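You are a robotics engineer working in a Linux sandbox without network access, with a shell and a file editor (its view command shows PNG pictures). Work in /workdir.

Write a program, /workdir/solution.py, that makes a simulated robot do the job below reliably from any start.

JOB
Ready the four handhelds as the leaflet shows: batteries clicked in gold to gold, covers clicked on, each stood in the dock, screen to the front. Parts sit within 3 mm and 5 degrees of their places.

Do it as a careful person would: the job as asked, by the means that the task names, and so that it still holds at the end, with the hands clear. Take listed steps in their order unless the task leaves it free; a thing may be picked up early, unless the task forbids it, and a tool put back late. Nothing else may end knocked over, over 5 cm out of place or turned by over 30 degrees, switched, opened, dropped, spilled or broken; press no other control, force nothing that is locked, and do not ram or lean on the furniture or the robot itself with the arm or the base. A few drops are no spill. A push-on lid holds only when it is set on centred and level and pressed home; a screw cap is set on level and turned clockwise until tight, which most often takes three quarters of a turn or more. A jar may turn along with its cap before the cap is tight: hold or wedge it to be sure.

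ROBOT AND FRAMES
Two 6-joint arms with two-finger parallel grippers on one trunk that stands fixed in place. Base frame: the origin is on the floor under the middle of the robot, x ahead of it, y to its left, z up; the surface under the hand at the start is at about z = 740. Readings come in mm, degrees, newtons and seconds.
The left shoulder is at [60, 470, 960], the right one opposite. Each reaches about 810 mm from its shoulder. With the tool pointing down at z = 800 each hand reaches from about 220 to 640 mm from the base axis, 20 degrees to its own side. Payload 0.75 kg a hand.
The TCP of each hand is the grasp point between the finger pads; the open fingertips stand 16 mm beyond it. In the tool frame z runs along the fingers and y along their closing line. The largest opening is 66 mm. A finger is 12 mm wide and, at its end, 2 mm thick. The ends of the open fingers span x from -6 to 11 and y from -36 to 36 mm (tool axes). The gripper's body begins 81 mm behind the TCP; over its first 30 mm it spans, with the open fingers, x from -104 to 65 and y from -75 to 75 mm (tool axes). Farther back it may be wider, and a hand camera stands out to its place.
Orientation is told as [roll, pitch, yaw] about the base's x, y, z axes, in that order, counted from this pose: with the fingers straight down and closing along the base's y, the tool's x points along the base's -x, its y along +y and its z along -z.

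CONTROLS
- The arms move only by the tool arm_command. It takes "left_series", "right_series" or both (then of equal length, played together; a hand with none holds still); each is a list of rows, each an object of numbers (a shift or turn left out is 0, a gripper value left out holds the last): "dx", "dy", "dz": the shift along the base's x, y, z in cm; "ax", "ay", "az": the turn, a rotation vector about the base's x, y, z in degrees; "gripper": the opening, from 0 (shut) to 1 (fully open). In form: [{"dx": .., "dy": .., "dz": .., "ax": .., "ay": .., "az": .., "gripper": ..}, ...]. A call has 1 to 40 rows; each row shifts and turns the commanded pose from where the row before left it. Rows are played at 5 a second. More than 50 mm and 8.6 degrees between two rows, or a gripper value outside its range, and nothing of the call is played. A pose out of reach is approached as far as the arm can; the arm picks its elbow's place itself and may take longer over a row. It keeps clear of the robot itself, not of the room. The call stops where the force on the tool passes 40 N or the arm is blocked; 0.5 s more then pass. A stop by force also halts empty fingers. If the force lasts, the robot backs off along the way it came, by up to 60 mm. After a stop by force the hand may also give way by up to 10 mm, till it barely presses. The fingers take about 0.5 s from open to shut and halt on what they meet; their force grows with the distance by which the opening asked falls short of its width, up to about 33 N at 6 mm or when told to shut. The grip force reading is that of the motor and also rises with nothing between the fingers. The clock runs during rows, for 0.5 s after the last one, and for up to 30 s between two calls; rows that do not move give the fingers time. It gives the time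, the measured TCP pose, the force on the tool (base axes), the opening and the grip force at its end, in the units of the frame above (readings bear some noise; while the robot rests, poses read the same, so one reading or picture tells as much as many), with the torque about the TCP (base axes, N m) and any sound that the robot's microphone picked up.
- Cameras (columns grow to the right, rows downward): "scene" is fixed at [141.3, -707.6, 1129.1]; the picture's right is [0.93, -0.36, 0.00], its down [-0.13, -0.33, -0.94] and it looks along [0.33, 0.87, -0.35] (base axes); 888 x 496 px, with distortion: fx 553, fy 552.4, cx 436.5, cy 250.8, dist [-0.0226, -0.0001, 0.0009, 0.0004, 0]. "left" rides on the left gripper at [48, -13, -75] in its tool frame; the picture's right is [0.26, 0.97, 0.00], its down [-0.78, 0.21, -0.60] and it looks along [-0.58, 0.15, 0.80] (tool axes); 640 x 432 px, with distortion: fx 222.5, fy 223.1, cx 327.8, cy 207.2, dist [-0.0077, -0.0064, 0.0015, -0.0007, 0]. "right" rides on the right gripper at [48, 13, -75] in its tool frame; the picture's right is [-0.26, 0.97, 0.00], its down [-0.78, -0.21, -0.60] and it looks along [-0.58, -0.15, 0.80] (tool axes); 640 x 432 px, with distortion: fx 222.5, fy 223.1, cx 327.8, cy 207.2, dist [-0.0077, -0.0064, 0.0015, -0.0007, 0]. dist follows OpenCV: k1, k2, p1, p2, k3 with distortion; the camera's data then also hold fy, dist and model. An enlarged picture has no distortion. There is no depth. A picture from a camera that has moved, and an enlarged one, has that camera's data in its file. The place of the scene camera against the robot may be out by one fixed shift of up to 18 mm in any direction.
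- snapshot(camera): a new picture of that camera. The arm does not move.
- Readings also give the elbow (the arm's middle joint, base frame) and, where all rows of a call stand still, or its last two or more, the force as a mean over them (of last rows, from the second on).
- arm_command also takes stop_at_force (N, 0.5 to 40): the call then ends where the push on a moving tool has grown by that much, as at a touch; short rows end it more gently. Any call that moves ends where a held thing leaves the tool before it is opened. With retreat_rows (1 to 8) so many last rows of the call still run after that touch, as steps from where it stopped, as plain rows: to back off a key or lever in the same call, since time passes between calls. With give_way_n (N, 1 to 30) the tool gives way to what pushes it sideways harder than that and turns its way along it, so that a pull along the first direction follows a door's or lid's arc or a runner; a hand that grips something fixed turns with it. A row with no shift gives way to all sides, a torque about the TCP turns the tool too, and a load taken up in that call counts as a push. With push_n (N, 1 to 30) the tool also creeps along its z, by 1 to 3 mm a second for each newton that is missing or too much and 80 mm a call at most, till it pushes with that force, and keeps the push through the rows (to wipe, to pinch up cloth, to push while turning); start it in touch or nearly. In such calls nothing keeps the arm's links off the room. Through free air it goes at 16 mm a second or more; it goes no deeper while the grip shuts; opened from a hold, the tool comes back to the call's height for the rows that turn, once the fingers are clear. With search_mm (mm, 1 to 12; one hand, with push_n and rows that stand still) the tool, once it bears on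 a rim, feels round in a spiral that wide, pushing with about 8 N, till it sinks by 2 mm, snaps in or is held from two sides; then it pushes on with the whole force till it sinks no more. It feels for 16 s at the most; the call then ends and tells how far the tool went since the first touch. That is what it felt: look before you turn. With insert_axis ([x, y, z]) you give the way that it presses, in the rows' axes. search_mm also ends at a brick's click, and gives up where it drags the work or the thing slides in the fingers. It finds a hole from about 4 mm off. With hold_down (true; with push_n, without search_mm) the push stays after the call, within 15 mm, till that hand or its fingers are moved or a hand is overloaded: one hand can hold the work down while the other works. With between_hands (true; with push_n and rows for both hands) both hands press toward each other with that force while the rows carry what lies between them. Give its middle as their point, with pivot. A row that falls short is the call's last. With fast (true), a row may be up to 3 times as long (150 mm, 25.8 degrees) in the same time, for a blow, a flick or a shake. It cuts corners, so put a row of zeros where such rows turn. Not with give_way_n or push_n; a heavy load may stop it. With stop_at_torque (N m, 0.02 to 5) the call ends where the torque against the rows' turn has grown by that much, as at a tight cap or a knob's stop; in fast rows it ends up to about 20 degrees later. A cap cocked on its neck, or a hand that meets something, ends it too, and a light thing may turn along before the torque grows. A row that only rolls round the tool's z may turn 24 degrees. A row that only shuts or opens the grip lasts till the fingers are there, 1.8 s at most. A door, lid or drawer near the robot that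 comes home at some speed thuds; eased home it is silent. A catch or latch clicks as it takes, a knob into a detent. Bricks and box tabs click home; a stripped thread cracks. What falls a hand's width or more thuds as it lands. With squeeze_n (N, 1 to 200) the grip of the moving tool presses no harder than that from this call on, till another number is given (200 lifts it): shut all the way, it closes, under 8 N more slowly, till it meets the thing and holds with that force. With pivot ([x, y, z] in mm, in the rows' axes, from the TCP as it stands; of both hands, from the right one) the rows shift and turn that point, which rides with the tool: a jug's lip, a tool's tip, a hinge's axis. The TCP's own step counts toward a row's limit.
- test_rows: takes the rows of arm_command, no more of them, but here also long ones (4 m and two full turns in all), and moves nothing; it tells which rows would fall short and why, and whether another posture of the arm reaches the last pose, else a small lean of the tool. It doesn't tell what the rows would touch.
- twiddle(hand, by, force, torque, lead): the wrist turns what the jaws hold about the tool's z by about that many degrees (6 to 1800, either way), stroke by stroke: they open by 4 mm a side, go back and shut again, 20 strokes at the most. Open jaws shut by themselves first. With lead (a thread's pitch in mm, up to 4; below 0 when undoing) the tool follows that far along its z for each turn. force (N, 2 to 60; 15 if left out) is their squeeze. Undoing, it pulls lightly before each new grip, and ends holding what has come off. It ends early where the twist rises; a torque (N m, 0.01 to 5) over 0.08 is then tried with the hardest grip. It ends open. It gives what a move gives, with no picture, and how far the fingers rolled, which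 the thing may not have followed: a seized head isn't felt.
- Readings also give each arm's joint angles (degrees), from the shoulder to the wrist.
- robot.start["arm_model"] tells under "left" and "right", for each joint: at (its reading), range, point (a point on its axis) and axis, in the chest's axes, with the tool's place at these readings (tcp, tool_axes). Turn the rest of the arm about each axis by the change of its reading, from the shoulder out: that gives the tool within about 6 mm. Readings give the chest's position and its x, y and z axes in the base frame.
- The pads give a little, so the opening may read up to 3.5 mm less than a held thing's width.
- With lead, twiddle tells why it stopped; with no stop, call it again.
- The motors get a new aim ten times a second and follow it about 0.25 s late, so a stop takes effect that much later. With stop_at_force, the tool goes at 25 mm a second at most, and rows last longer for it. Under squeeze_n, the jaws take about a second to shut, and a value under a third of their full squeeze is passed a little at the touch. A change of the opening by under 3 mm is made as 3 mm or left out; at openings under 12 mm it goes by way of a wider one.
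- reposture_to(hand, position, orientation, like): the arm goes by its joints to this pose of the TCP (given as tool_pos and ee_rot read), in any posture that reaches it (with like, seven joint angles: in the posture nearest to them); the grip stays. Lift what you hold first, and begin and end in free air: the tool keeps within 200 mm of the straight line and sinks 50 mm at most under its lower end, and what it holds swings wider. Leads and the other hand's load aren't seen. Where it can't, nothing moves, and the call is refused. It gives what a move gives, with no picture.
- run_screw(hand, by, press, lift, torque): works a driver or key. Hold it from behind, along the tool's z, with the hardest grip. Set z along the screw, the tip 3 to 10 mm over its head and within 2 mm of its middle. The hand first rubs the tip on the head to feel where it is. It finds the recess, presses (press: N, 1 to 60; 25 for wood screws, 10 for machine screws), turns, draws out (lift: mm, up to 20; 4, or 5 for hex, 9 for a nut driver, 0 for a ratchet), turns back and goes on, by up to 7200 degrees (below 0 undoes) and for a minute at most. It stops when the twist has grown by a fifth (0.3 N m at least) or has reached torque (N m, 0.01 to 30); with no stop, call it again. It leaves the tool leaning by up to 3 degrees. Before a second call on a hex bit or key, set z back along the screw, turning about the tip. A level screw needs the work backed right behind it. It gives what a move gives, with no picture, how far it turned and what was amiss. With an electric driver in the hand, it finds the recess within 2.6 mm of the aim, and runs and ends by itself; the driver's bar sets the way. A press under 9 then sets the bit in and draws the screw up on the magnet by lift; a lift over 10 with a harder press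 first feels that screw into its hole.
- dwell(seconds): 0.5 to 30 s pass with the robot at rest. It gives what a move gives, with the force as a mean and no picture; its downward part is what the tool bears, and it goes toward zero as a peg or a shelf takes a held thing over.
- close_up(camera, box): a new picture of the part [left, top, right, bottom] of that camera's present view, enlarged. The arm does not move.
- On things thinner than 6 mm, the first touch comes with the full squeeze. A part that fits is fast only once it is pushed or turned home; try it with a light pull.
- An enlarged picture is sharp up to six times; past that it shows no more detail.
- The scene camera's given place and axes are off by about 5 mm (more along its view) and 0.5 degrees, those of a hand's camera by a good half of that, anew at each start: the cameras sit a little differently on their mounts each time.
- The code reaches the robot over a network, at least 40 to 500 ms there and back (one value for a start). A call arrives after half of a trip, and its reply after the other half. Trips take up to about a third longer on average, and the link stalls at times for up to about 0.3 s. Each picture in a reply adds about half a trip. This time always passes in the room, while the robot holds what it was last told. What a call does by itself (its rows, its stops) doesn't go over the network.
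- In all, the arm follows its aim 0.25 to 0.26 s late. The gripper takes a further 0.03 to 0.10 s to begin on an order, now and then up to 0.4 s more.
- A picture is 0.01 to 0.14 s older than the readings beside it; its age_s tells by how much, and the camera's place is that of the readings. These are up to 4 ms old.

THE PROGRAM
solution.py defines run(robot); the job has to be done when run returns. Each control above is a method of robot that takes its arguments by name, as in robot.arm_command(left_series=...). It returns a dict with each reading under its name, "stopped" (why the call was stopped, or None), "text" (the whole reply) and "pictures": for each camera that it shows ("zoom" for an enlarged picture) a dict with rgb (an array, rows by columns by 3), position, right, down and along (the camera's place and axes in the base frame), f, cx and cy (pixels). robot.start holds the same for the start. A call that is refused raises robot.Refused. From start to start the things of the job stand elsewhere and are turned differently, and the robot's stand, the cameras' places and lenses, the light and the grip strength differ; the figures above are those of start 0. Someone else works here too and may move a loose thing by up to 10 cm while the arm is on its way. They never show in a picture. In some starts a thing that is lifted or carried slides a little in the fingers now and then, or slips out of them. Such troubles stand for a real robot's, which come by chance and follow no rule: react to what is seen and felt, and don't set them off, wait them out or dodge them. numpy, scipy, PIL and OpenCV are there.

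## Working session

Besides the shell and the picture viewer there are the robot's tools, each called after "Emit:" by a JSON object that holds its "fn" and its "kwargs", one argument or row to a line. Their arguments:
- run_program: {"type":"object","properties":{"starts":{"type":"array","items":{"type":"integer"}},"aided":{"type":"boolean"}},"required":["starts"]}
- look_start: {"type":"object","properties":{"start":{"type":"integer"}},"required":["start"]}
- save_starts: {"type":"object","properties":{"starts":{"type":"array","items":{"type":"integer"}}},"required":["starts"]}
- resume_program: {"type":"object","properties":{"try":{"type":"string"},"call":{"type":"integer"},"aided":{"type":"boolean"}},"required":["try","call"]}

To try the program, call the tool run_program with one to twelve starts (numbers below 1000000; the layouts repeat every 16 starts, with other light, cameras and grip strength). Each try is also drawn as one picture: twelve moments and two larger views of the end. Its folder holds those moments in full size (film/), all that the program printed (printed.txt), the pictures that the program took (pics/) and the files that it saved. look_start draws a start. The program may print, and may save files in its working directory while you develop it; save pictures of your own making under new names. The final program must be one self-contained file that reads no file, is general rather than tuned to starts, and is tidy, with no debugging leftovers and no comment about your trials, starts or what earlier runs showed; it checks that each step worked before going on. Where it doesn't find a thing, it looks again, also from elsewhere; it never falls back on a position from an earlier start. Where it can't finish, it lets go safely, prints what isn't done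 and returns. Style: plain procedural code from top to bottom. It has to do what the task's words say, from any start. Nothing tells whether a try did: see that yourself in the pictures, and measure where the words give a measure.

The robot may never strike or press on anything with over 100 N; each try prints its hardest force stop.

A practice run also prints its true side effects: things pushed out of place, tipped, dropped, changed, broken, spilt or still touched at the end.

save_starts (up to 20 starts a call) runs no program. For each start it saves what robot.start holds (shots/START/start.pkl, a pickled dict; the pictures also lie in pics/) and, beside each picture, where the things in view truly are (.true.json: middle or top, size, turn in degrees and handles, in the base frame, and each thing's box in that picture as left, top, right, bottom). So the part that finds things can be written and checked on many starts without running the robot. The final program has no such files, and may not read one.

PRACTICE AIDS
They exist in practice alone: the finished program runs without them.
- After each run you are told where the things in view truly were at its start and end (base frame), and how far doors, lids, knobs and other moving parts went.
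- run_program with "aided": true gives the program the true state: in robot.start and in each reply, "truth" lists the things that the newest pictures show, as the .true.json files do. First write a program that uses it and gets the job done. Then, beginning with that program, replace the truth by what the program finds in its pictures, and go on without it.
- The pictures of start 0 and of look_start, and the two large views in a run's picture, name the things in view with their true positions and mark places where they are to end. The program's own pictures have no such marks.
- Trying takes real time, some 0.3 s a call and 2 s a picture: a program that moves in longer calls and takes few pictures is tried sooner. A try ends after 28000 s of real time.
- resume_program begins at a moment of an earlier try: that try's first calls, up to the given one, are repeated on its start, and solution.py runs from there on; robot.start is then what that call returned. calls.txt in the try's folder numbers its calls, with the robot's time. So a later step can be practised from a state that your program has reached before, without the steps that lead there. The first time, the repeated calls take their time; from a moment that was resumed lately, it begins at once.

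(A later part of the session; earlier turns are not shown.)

```bash
cd /workdir && wc -l src/*.py && cat src/1_base.py src/2_vision.py
```

```text
  402 src/1_base.py
  308 src/2_vision.py
  243 src/3_motion.py
  213 src/4_survey.py
  263 src/5_plan.py
  330 src/6_steps.py
 1759 total
"""Readies four handhelds: batteries in, covers on, each stood in the dock.

Lengths are in mm and poses are 4x4 matrices in the base frame. Things are found by fitting the
edges of small models to hand-camera pictures. The same pictures calibrate the soft arms.
"""
from itertools import combinations, islice, permutations, product

import cv2
import numpy as np

DEG = np.pi / 180
TABLE = 740.0
SIDE = {"left": 1.0, "right": -1.0}
OTHER = {"left": "right", "right": "left"}

ARMS = {}       # hand -> readings, calibration and what it holds
THINGS = []     # what lies or stands on the table, each a dict with kind and pose
CLICKED = []    # the kinds of the parts that were heard to click in
GROUND = []     # points at which things were found to lie on the table


class Mishap(Exception):
    """A step did not work: the table has to be looked over before going on."""


# ---------------------------------------------------------------- poses

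def rot(vector):
    return cv2.Rodrigues(np.asarray(vector, float))[0]


def rotvec(matrix):
    return cv2.Rodrigues(np.ascontiguousarray(matrix[:3, :3]))[0].ravel()


def pose(rotation, position):
    result = np.eye(4)
    result[:3, :3], result[:3, 3] = rotation, position
    return result


def frame(x=0.0, y=0.0, z=0.0, roll=0.0, pitch=0.0, yaw=0.0):
    return pose(rot([0, 0, yaw * DEG]) @ rot([0, pitch * DEG, 0]) @ rot([roll * DEG, 0, 0]), [x, y, z])


def inv(p):
    return pose(p[:3, :3].T, -p[:3, :3].T @ p[:3, 3])


def apply(p, points):
    return np.asarray(points) @ p[:3, :3].T + p[:3, 3]


def shifted(p, vector):
    return pose(p[:3, :3], p[:3, 3] + vector)


def raised(p, height):
    return shifted(p, [0, 0, height])


def nudged(p, step):
    """The pose after a shift and a turn about its own origin, both in the outer axes."""
    return pose(rot(step[3:]) @ p[:3, :3], p[:3, 3] + step[:3])


def difference(a, b):
    """The step that nudges b onto a."""
    return np.r_[a[:3, 3] - b[:3, 3], rotvec(a[:3, :3] @ b[:3, :3].T)]


def distance(a, b):
    return np.linalg.norm(a[:3, 3] - b[:3, 3])


def angle(a, b):
    return np.linalg.norm(difference(a, b)[3:]) / DEG


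def unit(vectors):
    return vectors / (np.linalg.norm(vectors, axis=-1, keepdims=True) + 1e-12)


# ---------------------------------------------------------------- the arms

DOWN = frame(pitch=180)
UPPER_ARM, FOREARM, HAND = np.array([59.55, 0.0, 300.0]), 300.0, 199.8
JOINT_MIN = np.radians([-175, -104, 16, -175, 8, -175])
JOINT_MAX = np.radians([175, 70, 178, 175, 126, 175])

# Calibration of one arm: joint offsets, sag per N m, shift of the base, the camera's turn on its mount.
OFFSET, SAG, SHIFT, MOUNT = slice(0, 6), slice(6, 12), slice(12, 15), slice(15, 18)
CAL_START = np.r_[np.zeros(6), np.radians([0, 0, -0.12, -0.4, -0.4, 0]), np.zeros(6)]
CAL_SPREAD = np.r_[np.radians([0.8, 0.8, 0.8, 3, 3, 3, 0.01, 0.04, 0.08, 0.3, 0.2, 0.01]),
                   [6, 6, 5], np.radians([0.25, 0.25, 0.25])]


def shoulder(hand):
    return np.array([60.0, 470.0 * SIDE[hand], 960.0])


def chain(hand, q):
    """The tool's pose, and a point on the axis and the axis of every joint."""
    s = -SIDE[hand]
    r1 = rot([0, 0, s * q[0]])
    r3 = r1 @ rot([0, q[1] + q[2], 0])
    r4 = r3 @ rot([0, 0, s * q[3]])
    r6 = r4 @ rot([0, q[4], 0]) @ rot([0, 0, s * q[5]])
    base = shoulder(hand)
    elbow = base + r1 @ rot([0, q[1], 0]) @ UPPER_ARM
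    wrist = elbow + r3[:, 2] * FOREARM
    axes = np.array([[0, 0, s], r1[:, 1], r1[:, 1], s * r3[:, 2], r4[:, 1], s * r6[:, 2]])
    return pose(r6, wrist + r6[:, 2] * HAND), np.array([base, base, elbow, wrist, wrist, wrist]), axes


def joints_for(hand, tool):
    """Joint angles of the nominal arm, elbow up; beyond its reach the arm is stretched."""
    s = -SIDE[hand]
    wrist = tool[:3, 3] - HAND * tool[:3, 2] - shoulder(hand)
    upper, crook = np.linalg.norm(UPPER_ARM), np.arctan2(UPPER_ARM[0], UPPER_ARM[2])
    bend = np.arccos(np.clip((wrist @ wrist - upper ** 2 - FOREARM ** 2) / (2 * upper * FOREARM), -1, 1))
    q1 = np.arctan2(wrist[1], wrist[0])
    q2 = (np.arctan2(np.hypot(*wrist[:2]), wrist[2]) - crook
          - np.arctan2(FOREARM * np.sin(bend), upper + FOREARM * np.cos(bend)))
    q3 = bend + crook
    m = (rot([0, 0, q1]) @ rot([0, q2 + q3, 0])).T @ tool[:3, :3]
    return np.array([s * q1, q2, q3, s * np.arctan2(m[1, 2], m[0, 2]), np.arccos(np.clip(m[2, 2], -1, 1)),
                     s * np.arctan2(m[2, 1], -m[2, 0])])


def weight_torques(hand, q):
    tool, points, axes = chain(hand, q)
    centres = np.array([(points[1] + points[2]) / 2, (points[2] + points[3]) / 2, apply(tool, [-10, 0, -115])])
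    weights = np.array([7.8, 7.4, 7.4]) * (np.array([1, 2, 5]) >= np.arange(6)[:, None])
    levers = np.einsum("jk,jki->ji", weights, centres - points[:, None]) / 1000
    return levers[:, 0] * axes[:, 1] - levers[:, 1] * axes[:, 0]


def joint_errors(hand, q):
    cal = ARMS[hand]["cal"]
    return cal[OFFSET] + cal[SAG] * weight_torques(hand, q)


def tool_at(hand, q):
    """Where the tool truly is when the joints read q."""
    return shifted(chain(hand, q + joint_errors(hand, q))[0], ARMS[hand]["cal"][SHIFT])


def tool_now(hand):
    return tool_at(hand, ARMS[hand]["q"])


def mount(hand):
    arm = ARMS[hand]
    return nudged(arm["mount"], np.r_[arm["mount shift"], arm["cal"][MOUNT]])


def solve(hand, tool):
    """What the joints have to read for the tool to be truly at this pose."""
    q = joints_for(hand, shifted(tool, -ARMS[hand]["cal"][SHIFT]))
    return q - joint_errors(hand, q)


def spare(hand, tool):
    """Degrees left at the tightest joint, or mm left of the arm's length if that is less."""
    cal = ARMS[hand]["cal"]
    tool = shifted(tool, -cal[SHIFT])
    q = joints_for(hand, tool) - cal[OFFSET]
    length = np.linalg.norm(UPPER_ARM) + FOREARM - np.linalg.norm(apply(tool, [0, 0, -HAND]) - shoulder(hand))
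    return min((q - JOINT_MIN).min() / DEG, (JOINT_MAX - q).min() / DEG, length)


def read_tool(reply, hand):
    return frame(*reply[hand + "_tool_pos"], *reply[hand + "_ee_rot"]) @ DOWN


def read_camera(picture):
    u, _, vt = np.linalg.svd(np.array([picture["right"], picture["down"], picture["along"]]).T)
    return pose(u @ vt, picture["position"])


def take_readings(reply):
    for hand, arm in ARMS.items():
        arm.update(q=joints_for(hand, read_tool(reply, hand)), width=reply[hand + "_grip_width"],
                   force=np.array(reply[hand + "_force"]))
    return reply


def start_arms(start):
    for hand in SIDE:
        picture = start["pictures"][hand]
        ARMS[hand] = {"cal": CAL_START.copy(), "mount": inv(read_tool(start, hand)) @ read_camera(picture),
                      "mount shift": np.zeros(3), "lens": (picture["f"], np.array([picture["cx"], picture["cy"]])),
                      "held": None, "grasp": None, "clicked": False, "adrift": True}
    take_readings(start)
    for hand, arm in ARMS.items():
        arm["aim"] = aim_for(hand, arm["q"])


# ---------------------------------------------------------------- shapes

# Cross-sections of a finger from its tip back: z, range of x, range of y beyond half the opening.
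FINGER = [(14.5, (-2, 9), (0, 2.8)), (-17, (-13, 15.5), (2, 16)), (-33, (-19, 21), (3, 24)),
          (-52, (-23, 27), (3, 27)), (-78, (-30, 26), (0, 34))]

SIZE = {"handheld": np.array([55.8, 148, 20]), "battery": np.array([36, 58, 14.0]),
        "cover": np.array([45, 67, 12.5]), "dock": np.array([364, 106, 18.0])}
PARTS = ["battery", "cover"]
SEAT = {"battery": frame(0, 6, 12), "cover": frame(0, 6, 16.3)}     # in the handheld; +y is its gold, upper end
CUP_SIZE = np.array([72, 36, 42.0])
CUPS = [frame(88 * (k - 1.5), 4, 50.3, roll=-12) for k in range(4)]  # middle of each rim; -y is the dock's front
WALLS = [(0, 70.5, 34.6, 45), (90, 34.6, 70.5, 42), (180, 70.5, 34.6, 38), (270, 34.6, 70.5, 42)]
HALF_TURN = frame(yaw=180)
OVER = frame(pitch=180)                                              # turns a handheld over about its length
SLOTS = [cup @ frame(z=40, roll=90) @ OVER for cup in CUPS]          # a handheld that stands in the cup
LEAN = frame(0, -74, -1.2, roll=3) @ frame(0, 74)                    # how it leans there when it is let go
YELLOW, BLUE, LIGHT, DARK = range(4)                                 # colours; the first three are also picture channels
COLOUR = {"handheld": YELLOW, "battery": BLUE, "cover": DARK, "dock": DARK}
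PATCHES = {"handheld": [(0, -52, 10, 34, 12, LIGHT), (0, 6, 10, 36, 58, DARK), (0, 0, -10, 47, 137, DARK)],
           "battery": [(0, -8, 7, 23, 31, LIGHT), (0, 23, 7, 27, 12, LIGHT)]}     # middle, width, length and colour


def finger_sections(width, side):
    return np.array([[[x, side * (width / 2 + y), z] for x in xs for y in ys] for z, xs, ys in FINGER])


def boxes_of(thing, at=None):
    """The thing as solid boxes, each a pose and a size."""
    at = thing["pose"] if at is None else at
    boxes = [(at, SIZE[thing["kind"]])] + [(at @ SEAT[part], SIZE[part]) for part in thing["parts"]]
    if thing["kind"] == "dock":
        boxes += [(at @ cup @ frame(z=-CUP_SIZE[2] / 2), CUP_SIZE) for cup in CUPS]
    return boxes


def box_points(at, size, step):
    """Points on the surface of a box."""
    grid = np.array(list(product(*[np.linspace(-1, 1, 2 + int(side / step)) for side in size])))
    return apply(at, grid[np.abs(grid).max(1) == 1] * size / 2)


def coloured_boxes(kind, parts, at):
    """A thing as boxes, each a pose, a size and a colour; the patches on its faces are thin ones."""
    boxes = [(*box, COLOUR[kind]) for box in boxes_of(new_thing(kind, at))]
    boxes += [(at @ frame(x, y, z), np.array([width, length, 0.4]), colour)
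              for x, y, z, width, length, colour in PATCHES.get(kind, [])]
    return boxes + [box for part in parts for box in coloured_boxes(part, [], at @ SEAT[part])]


def skin_of(thing):
    """Points strewn evenly over the thing's surface, with their outward directions and colours."""
    boxes, rng, skin = coloured_boxes(thing["kind"], thing["parts"], frame()), np.random.default_rng(0), []
    for (at, size, colour), out in product(boxes, np.r_[np.eye(3), -np.eye(3)]):
        count = 130 * size[out == 0].prod() / SIZE[thing["kind"]][:2].prod()
        for point in apply(at, np.where(out, out, rng.uniform(-1, 1, (round(count), 3))) * size / 2):
            if all((np.abs(apply(inv(other), point)) > extent / 2 - 0.01).any() for other, extent, _ in boxes):
                skin.append((point, at[:3, :3] @ out, colour))
    return [np.array(column) for column in zip(*skin)]


def outline_edges(at, size, radius, channel, sign, foot=1.0):
    """Edges of a rounded box, seen where they form its outline; foot weighs those of the underside."""
    edges, half, axes = [], size / 2 - radius, np.eye(3)
    for k, si, sj in product(range(3), (-1, 1), (-1, 1)):
        n1, n2 = si * axes[(k + 1) % 3], sj * axes[(k + 2) % 3]
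        middle, along = (n1 + n2) * half, axes[k] * half
        weight = foot if (n1 + n2)[2] < 0 else 1.0
        if weight:
            edges.append((apply(at, middle - along), apply(at, middle + along), at[:3, :3] @ n1, at[:3, :3] @ n2,
                          radius, True, channel, sign, weight))
    return edges


def patch_edges(at, width, length, channel, sign, sides=4):
    """Edges of a rectangle on a face that looks along the z of at; the fourth side is the one at +y."""
    half = np.array([width, length, 0]) / 2
    edges = []
    for out in np.array([[1, 0, 0], [-1, 0, 0], [0, -1, 0], [0, 1, 0]])[:sides]:
        along = np.abs(out[[1, 0, 2]]) * half
        edges.append((apply(at, out * half - along), apply(at, out * half + along), at[:3, 2], at[:3, :3] @ out,
                      0.0, False, channel, sign, 1.0))
    return edges


def battery_edges(at):
    edges = outline_edges(at, SIZE["battery"], 1.4, BLUE, 1) + patch_edges(at @ frame(0, -8, 7.1), 22.2, 30.2, BLUE, -1)
    for x in (-10, 0, 10):
        edges += patch_edges(at @ frame(x, 23.5, 7.2), 6.1, 11, BLUE, -1, sides=3)
    return edges


def cover_edges(at):
    edges = outline_edges(at, SIZE["cover"], 1.5, LIGHT, -1, foot=0.15)
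    for y in (-12, -6, 0, 6, 12):
        edges += patch_edges(at @ frame(0, y, 6.75), 24, 1.6, LIGHT, 1)[2:]
    return edges


def underside_edges(kind):
    """From below, a battery shows only the gold on its end, and a cover the dark inner walls of its hollow."""
    if kind == "battery":
        gold = [edge for x in (-10, 0, 10) for edge in patch_edges(frame(x, 29.1, roll=-90), 6.1, 11, BLUE, -1, sides=2)]
        return outline_edges(OVER, SIZE[kind], 1.4, BLUE, 1) + gold
    edges = outline_edges(OVER, SIZE[kind], 1.5, LIGHT, -1, foot=0.15)
    for turn in range(0, 360, 90):
        length, depth = (37.5, 60) if turn % 180 == 0 else (60, 37.5)
        edges += patch_edges(frame(yaw=turn) @ frame(0, depth / 2, -1.5, roll=90), length - 4, 9.5, LIGHT, -1)[2:]
    return edges


def handheld_edges(parts):
    edges = (outline_edges(frame(), SIZE["handheld"], 4.5, YELLOW, 1)
             + patch_edges(frame(0, -52, 10.1), 34.1, 12.1, YELLOW, -1)             # the label
             + patch_edges(OVER @ frame(0, 0, 10.1), 46.8, 136.6, YELLOW, -1)       # the front panel
             + patch_edges(OVER @ frame(0, 30.4, 10.1), 42.2, 66.6, LIGHT, 1)       # the screen
             + patch_edges(OVER @ frame(0, -15.9, 10.1), 26, 9.4, YELLOW, 1))       # the orange key
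    if "cover" in parts:
        return edges + cover_edges(SEAT["cover"])
    if "battery" in parts:
        return edges + battery_edges(SEAT["battery"])
    edges += patch_edges(frame(0, 6.1, 4.9), 36.6, 58.4, YELLOW, -1)
    for x in (-10, 0, 10):
        edges += patch_edges(frame(x, 29.5, 5.2), 6.1, 9.1, LIGHT, 1)
    return edges


def dock_edges():
    edges = outline_edges(frame(z=1), SIZE["dock"] - [0, 0, 2], 4, LIGHT, -1, foot=0.15)
    for cup in CUPS:
        for turn, width, depth, height in WALLS:
            wall = cup @ frame(yaw=turn) @ frame(0, -depth / 2, -height / 2, roll=90)
            edges += patch_edges(wall, width, height, LIGHT, -1)[2 * bool(turn % 180):]
        edges += patch_edges(cup @ frame(0, -17.5, -17.3, roll=90), 14, 14, LIGHT, -1)       # the number
        for x in (-10, 0, 10):
            edges += patch_edges(cup @ frame(x, 0, -33.5), 4.5, 4.5, YELLOW, 1)              # the contacts
    return edges


def sample_edges(edges, step):
    """Edges as arrays of points along them."""
    counts = [max(2, int(np.linalg.norm(e[1] - e[0]) / step)) for e in edges]
    start, end, *rest = [np.repeat(np.array(column), counts, axis=0) for column in zip(*edges)]
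    share = np.concatenate([(np.arange(n) + 0.75) / (n + 0.5) for n in counts])[:, None]
    model = dict(zip(("n1", "n2", "radius", "outline", "channel", "sign", "weight"), rest))
< truncated lines 353-457 >
...rays = apply(inv(at), eye), rays @ at[:3, :3] + 1e-9
    a, b = (-size / 2 - start) / rays, (size / 2 - start) / rays
    enter, leave = np.minimum(a, b).max(-1), np.maximum(a, b).min(-1)
    return np.where((enter < leave) & (leave > 0), enter, np.inf)


def hidden(eye, points, boxes):
    result = np.zeros(len(points), bool)
    for at, size in boxes:
        result |= entry(eye, points - eye, at, size) < 1
    return result


def facing_edges(view, model, at, boxes):
    """The model's edge points that no solid hides, in the camera's frame, with their outward directions."""
    local = inv(view["camera"]) @ at
    point = apply(local, model["point"])
    along, n1, n2 = [model[key] @ local[:3, :3].T for key in ("along", "n1", "n2")]
    ray = unit(point)
    a, b = (n1 * ray).sum(1), (n2 * ray).sum(1)
    out = unit(np.cross(along, ray))
    out *= np.sign((out * (n2 + n1 * model["outline"][:, None])).sum(1))[:, None]
    point = point + out * model["radius"][:, None]
    index = np.nonzero(np.where(model["outline"], a * b < 0, a < -0.12) & (point[:, 2] > 15))[0]
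    index = index[~hidden(view["camera"][:3, 3], apply(view["camera"], point[index]), boxes)]
    return index, point[index], out[index]


def contrasts(view, model, at, boxes, steps):
    """The contrast across the model's edges after each of these steps, which are in its own axes."""
    index, point, out = facing_edges(view, model, at, boxes)
    if lookup(view["free"], project(view, point)).sum() < 8:
        return np.zeros(len(steps))
    keep = slice(None, None, 1 + len(index) // 130)
    index, point, out = index[keep], point[keep], out[keep]
    local = inv(view["camera"]) @ at
    shift, turn = steps[:, :3] @ local[:3, :3].T, steps[:, 3:] @ local[:3, :3].T
    pixels = project(view, point + shift[:, None] + np.cross(turn[:, None], point - local[:3, 3]))
    across = unit(out[:, :2]) * np.maximum(1.5, np.clip(0.2 * steps[:, :3].max(), 0.7, 5) * view["f"] / point[:, 2:])
    channel = model["channel"][index]
    step = lookup(view["image"], pixels - across, channel) - lookup(view["image"], pixels + across, channel)
    return np.where(lookup(view["free"], pixels), np.tanh(step * model["sign"][index] / CONTRAST[channel]), 0.15).sum(1)


def rough_fit(views, model, at, boxes, spread):
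    """Tries poses within the spread, in narrowing rounds, for the best contrast across the edges."""
    for scale in (2.0, 0.8, 0.3):
        steps = SCATTER * spread * scale
        at = at @ nudged(frame(), steps[sum(contrasts(view, model, at, boxes, steps) for view in views).argmax()])
    return at


def find_edges(view, model, at, boxes, reach):
    """Searches the picture across each visible edge point; gives the finds and how many were sought."""
    index, point, out = facing_edges(view, model, at, boxes)
    pixels = project(view, point)
    free = lookup(view["free"], pixels)
    index, pixels, out = index[free], pixels[free], out[free]
    if not len(index):
        return index, pixels, out, 0
    across, offsets, rows = unit(out[:, :2]), np.arange(-reach - 2.0, reach + 3), np.arange(len(index))
    profile = 0
    for aside in (-1.5, 0, 1.5):
        line = (pixels + aside * across[:, ::-1] * [1, -1])[:, None] + offsets[:, None] * across[:, None]
        profile = profile + cv2.remap(view["image"], line.astype(np.float32), None, cv2.INTER_LINEAR,
                                      borderMode=cv2.BORDER_REPLICATE)[rows, :, model["channel"][index]]
    slope = (profile[:, :-2] - profile[:, 2:]) / 6 * model["sign"][index][:, None]
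    left, middle, right, offsets = slope[:, :-2], slope[:, 1:-1], slope[:, 2:], offsets[2:-2]
    peak = (middle >= left) & (middle > right) & (middle > 0.025)
    merit = np.sqrt(np.where(peak, middle, 0)) * np.exp(-0.5 * (offsets / reach) ** 2)
    k = merit.argmax(1)
    left, middle, right, found = left[rows, k], middle[rows, k], right[rows, k], peak[rows, k]
    offset = offsets[k] + 0.5 * (left - right) / np.minimum(left - 2 * middle + right, -1e-9)
    return index[found], (pixels + offset[:, None] * across)[found], out[found], len(index)


def edge_errors(view, model, at, index, pixels, out):
    """Pixel distances of the finds from the model's edges, and how a nudge of the model changes them."""
    camera = view["camera"]
    point = apply(at, model["point"][index])
    ray = np.c_[(pixels - view["centre"]) / view["f"], np.ones(len(index))]
    normal = unit(np.cross(model["along"][index] @ at[:3, :3].T @ camera[:3, :3], ray))
    normal *= np.sign((normal * out).sum(1))[:, None]
    local = apply(inv(camera), point)
    scale = view["f"] / local[:, 2] / np.linalg.norm(normal[:, :2], axis=1)
    slope = normal @ camera[:3, :3].T * scale[:, None]
    error = ((normal * local).sum(1) + model["radius"][index]) * scale
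    return error, np.c_[slope, np.cross(point - at[:3, 3], slope)]


def fine_fit(views, model, at, boxes, guess, spread, reaches):
    """Least-squares fit of the edges, held to the guess by the spread."""
    axes = np.kron(np.eye(2), guess[:3, :3])
    prior = axes @ np.diag(spread ** -2.0) @ axes.T
    for reach in reaches:
        finds = [find_edges(view, model, at, boxes, reach) for view in views]
        index, sought = np.concatenate([find[0] for find in finds]), sum(find[3] for find in finds)
        if len(index) < 10:
            return {"pose": at, "share": 0.0, "count": 0}
        for k in range(3):
            errors = [edge_errors(view, model, at, *find[:3]) for view, find in zip(views, finds)]
            error, slope = map(np.concatenate, zip(*errors))
            noise = max(0.6, reach / (3 + 2 * k))
            weight = model["weight"][index] / (noise ** 2 + error ** 2) / 4
            info = slope.T @ (slope * weight[:, None])
            at = nudged(at, -np.linalg.solve(info + prior, slope.T @ (weight * error) + prior @ difference(at, guess)))
    count = (np.abs(error) < np.maximum(1.0, 0.5 * np.linalg.norm(slope[:, :3], axis=1))).sum()
    return {"pose": at, "share": count / sought, "count": count, "info": info}


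def spread_of(x, y, z, roll, pitch, yaw):
    """How far a guess may be off, in mm and degrees along the thing's own axes."""
    return np.array([x, y, z, roll * DEG, pitch * DEG, yaw * DEG])


def locate(views, thing, guess, spread, scope=1.0):
    """Fits the thing to the views near the guess, but not onto another of its kind; the scope widens the search."""
    from_below = all(apply(inv(guess), view["camera"][:3, 3])[2] < 0 for view in views)
    model, own = model_of(thing, from_below)
    others = [box for other in THINGS if other is not thing and distance(other["pose"], guess) > 8
              for box in boxes_of(other)]
    at = rough_fit(views, model, guess, others + [(guess @ place, size) for place, size in own], spread * scope)
    for reaches in ((7, 4), (3, 3)):
        fit = fine_fit(views, model, at, others + [(at @ place, size) for place, size in own], guess, spread, reaches)
        at = fit["pose"]
    if any(distance(at, place) < 7 for place in other_places(thing)):
        fit.update(count=0, share=0.0)
    faint = thing["kind"] == "dock" or thing["kind"] in PARTS and (thing["on"] or from_below)
    fit["good"] = fit["count"] >= 14 and fit["share"] > (0.9 if fit["count"] < 24 else 0.5 if faint else 0.65)
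    fit["merit"] = fit["count"] * fit["share"] ** 2
    return fit


def start_sketch(view):
    """Sorts the view's pixels by colour, and starts a sketch of what is known with the bare table."""
    yellow, _, light = np.moveaxis(view["image"], 2, 0)
    table = view["free"] & (light >= np.percentile(light[view["free"]], 70))
    yellow, light = yellow - np.median(yellow[table]), light - np.median(light[table])
    view["colours"] = np.select([yellow > 0.27, yellow < 0.11 * light - 0.14, light < -0.45], [YELLOW, BLUE, DARK], LIGHT)
    pixels = np.dstack(np.indices(light.shape)[::-1])
    view["rays"] = np.dstack([(pixels - view["centre"]) / view["f"], np.ones(light.shape)]) @ view["camera"][:3, :3].T
    view["depth"] = view["free"] * (view["camera"][2, 3] - TABLE) / np.maximum(-view["rays"][..., 2], 0.01)
    view["sketch"] = np.full(light.shape, LIGHT)


def sketch(view, thing):
    """Adds the thing's colours and depth to the view's sketch."""
    for at, size, colour in coloured_boxes(thing["kind"], thing["parts"], thing["pose"]):
        corners = project(view, apply(inv(view["camera"]), box_points(at, size, 1000)))
        (left, top), (right, bottom) = np.maximum([corners.min(0), corners.max(0) + 2], 0).astype(int)
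        area = np.s_[top:bottom, left:right]
        depth = entry(view["camera"][:3, 3], view["rays"][area], at, size)
        view["sketch"][area][depth < view["depth"][area]] = colour
        view["depth"][area] = np.minimum(depth, view["depth"][area])


def sketch_floor(view):
    """Adds the dark areas that are too large for a part."""
    dark = np.uint8((view["colours"] == DARK) | ~view["free"])
    view["sketch"][cv2.morphologyEx(dark, cv2.MORPH_OPEN, np.ones((75, 75), np.uint8)) > 0] = DARK


def gains(views, skin, poses):
    """For a thing at each of the poses: how much more of the views the sketches would get right, and how much they would change."""
    points, outs, colours = skin
    gain, change = np.zeros((2, len(poses)))
    for view in views:
        local = inv(view["camera"]) @ poses
        seen = points @ local[:, :3, :3].swapaxes(1, 2) + local[:, None, :3, 3]
        facing = np.linalg.inv(local)[:, :3, 3] @ outs.T - (points * outs).sum(1)
        pixels, depth = project(view, seen), np.maximum(seen[..., 2], 5)
        shown, known = lookup(view["colours"], pixels), lookup(view["sketch"], pixels)
        area = np.maximum(facing, 0) / depth ** 3 * (depth < lookup(view["depth"], pixels)) * (known != colours)
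        gain += (area * (shown == colours) - area * (shown == known)).sum(1)
        change += area.sum(1)
    return gain, change


def candidates(view, kind, height, colours):
    """Places where a patch of these colours and the kind's size shows in the view, laid flat at this height, but not in its sketch."""
    cell = 6 if kind == "dock" else 4
    x, y = np.meshgrid(np.arange(120, 800, cell), np.arange(-760, 760, cell))
    local = apply(inv(view["camera"]), np.dstack([x, y, np.full(x.shape, height)]))
    near = np.linalg.norm(local, axis=2) < 2.3 * (view["camera"][2, 3] - height)
    fresh = view["free"] & np.isin(view["colours"], colours) & (view["colours"] != view["sketch"])
    value = np.float32(lookup(fresh, project(view, local)) & near)
    half = SIZE[kind][:2] / 2
    radius = int(np.hypot(*half) / cell) + 4
    u, v = np.mgrid[-radius:radius + 1, -radius:radius + 1][::-1] * cell
    yaws, scores = np.arange(0, 180, 5 if kind == "dock" else 10), []
    for cos, sin in zip(np.cos(yaws * DEG), np.sin(yaws * DEG)):
        beyond = np.maximum(np.abs(u * cos + v * sin) - half[0], np.abs(v * cos - u * sin) - half[1])
        inside, ring = beyond < 0, (beyond > cell) & (beyond < 3.5 * cell)
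        kernel = (inside / inside.sum() - ring / ring.sum()).astype(np.float32)
        scores.append(cv2.filter2D(value, -1, kernel, borderType=cv2.BORDER_CONSTANT))
    score, best, result = np.max(scores, 0), np.argmax(scores, 0), []
    while score.max() > 0.25 and len(result) < (1 if kind == "dock" else 8):
        k = np.unravel_index(score.argmax(), score.shape)
        result.append(frame(x[k], y[k], height - SIZE[kind][2] / 3, yaw=yaws[best[k]]))
        score[np.hypot(x - x[k], y - y[k]) < 40] = 0
    return result


def calibrate_mount(hand, views):
    """Places the camera against the fingers, whose outline shows in the brightest of many views."""
    edges, half = [], views[0]["width"] / 2
    for s in (-1, 1):
        near, far = np.array([8.4, s * half, 13.9]), np.array([-1.2, s * half, 13.9])
        for a, b, out in ((near + [0, s * 2.36, 0], [14.8, s * (half + 15.3), -17.1], [1, 0, 1]),
                          (near, far, [0, -s, 1]), (far, [-17.7, s * (half + 4.5), -32.1], [0, -s, 0])):
            edges.append((a, np.array(b), [-0.6, 0, -0.8], out, 0.0, False, LIGHT, -1, 1.0))
    view = dict(views[0], image=np.max([v["image"] for v in views], 0), camera=ARMS[hand]["mount"],
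                free=np.ones_like(views[0]["free"]))
    model, spread = sample_edges(edges, 1.5), spread_of(5, 5, 5, 0.05, 0.05, 0.05)
    fit = fine_fit([view], model, rough_fit([view], model, frame(), [], spread), [], frame(), spread, (10, 6, 4, 3, 3))
    if fit["share"] > 0.5:
        ARMS[hand]["mount shift"] = -fit["pose"][:3, 3]
    return fit["share"] > 0.5


def calibrate_arms(views):
    """Adjusts both arms' calibration and the things' places so that all sightings agree."""
    hands, n = list(ARMS), len(CAL_START)
    first_view = 2 * n + 3 * len(THINGS)
    shake = np.tile(spread_of(0.8, 0.8, 0.6, 0.2, 0.2, 0.1), len(views))
    prior = np.r_[np.tile(CAL_SPREAD, 2), np.tile(spread_of(100, 100, 30, 0, 0, 30)[[0, 1, 5]], len(THINGS)), shake] ** -2
    column = {id(thing): 2 * n + 3 * k for k, thing in enumerate(THINGS)}
    blocks = []
    for k, view in enumerate(views):
        hand, q = view["hand"], view["q"]
        tool, points, axes = chain(hand, q)
        camera = tool_at(hand, q) @ mount(hand)
        joints = np.r_[np.cross(axes, camera[:3, 3] - points).T, axes.T]
        by_cal = np.c_[joints, joints * weight_torques(hand, q), np.eye(6)[:, :3], np.r_[np.zeros((3, 3)), tool[:3, :3]]]
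        for sighting in view["sightings"]:
            thing, seen, lever, rows = sighting["thing"], camera @ sighting["local"], np.eye(6), np.zeros((6, len(prior)))
            lever[:3, 3:] = np.cross(np.eye(3), seen[:3, 3] - camera[:3, 3]).T
            rows[:, n * hands.index(hand):][:, :n] = lever @ by_cal
            rows[:, first_view + 6 * k:][:, :6] = lever
            rows[:, column[id(thing)]:][:, :3] = -np.eye(6)[:, [0, 1, 5]]
            root = np.linalg.cholesky(sighting["info"] + 1e-6 * np.eye(6)).T
            blocks.append((root @ rows, root @ difference(seen, thing["pose"])))
    if not blocks:
        return
    rows, errors = np.array([b[0] for b in blocks]), np.array([b[1] for b in blocks])
    strayed = np.zeros(len(prior))
    strayed[:2 * n] = np.concatenate([ARMS[hand]["cal"] - CAL_START for hand in hands])
    weight = np.ones(len(blocks))
    for _ in range(5):
        weighted = (rows * weight[:, None, None]).reshape(-1, len(prior)).T
        step = -np.linalg.solve(weighted @ rows.reshape(-1, len(prior)) + np.diag(prior),
                                weighted @ errors.ravel() + prior * strayed)
        weight = 1 / (1 + ((rows @ step + errors) ** 2).sum(1) / 12)
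    for k, hand in enumerate(hands):
        ARMS[hand]["cal"] = ARMS[hand]["cal"] + step[n * k:n * k + n]
    for thing in THINGS:
        x, y, yaw = step[column[id(thing)]:][:3]
        thing["pose"] = nudged(thing["pose"], np.array([x, y, 0, 0, 0, yaw]))
    for view in views:
        update_view(view)
```

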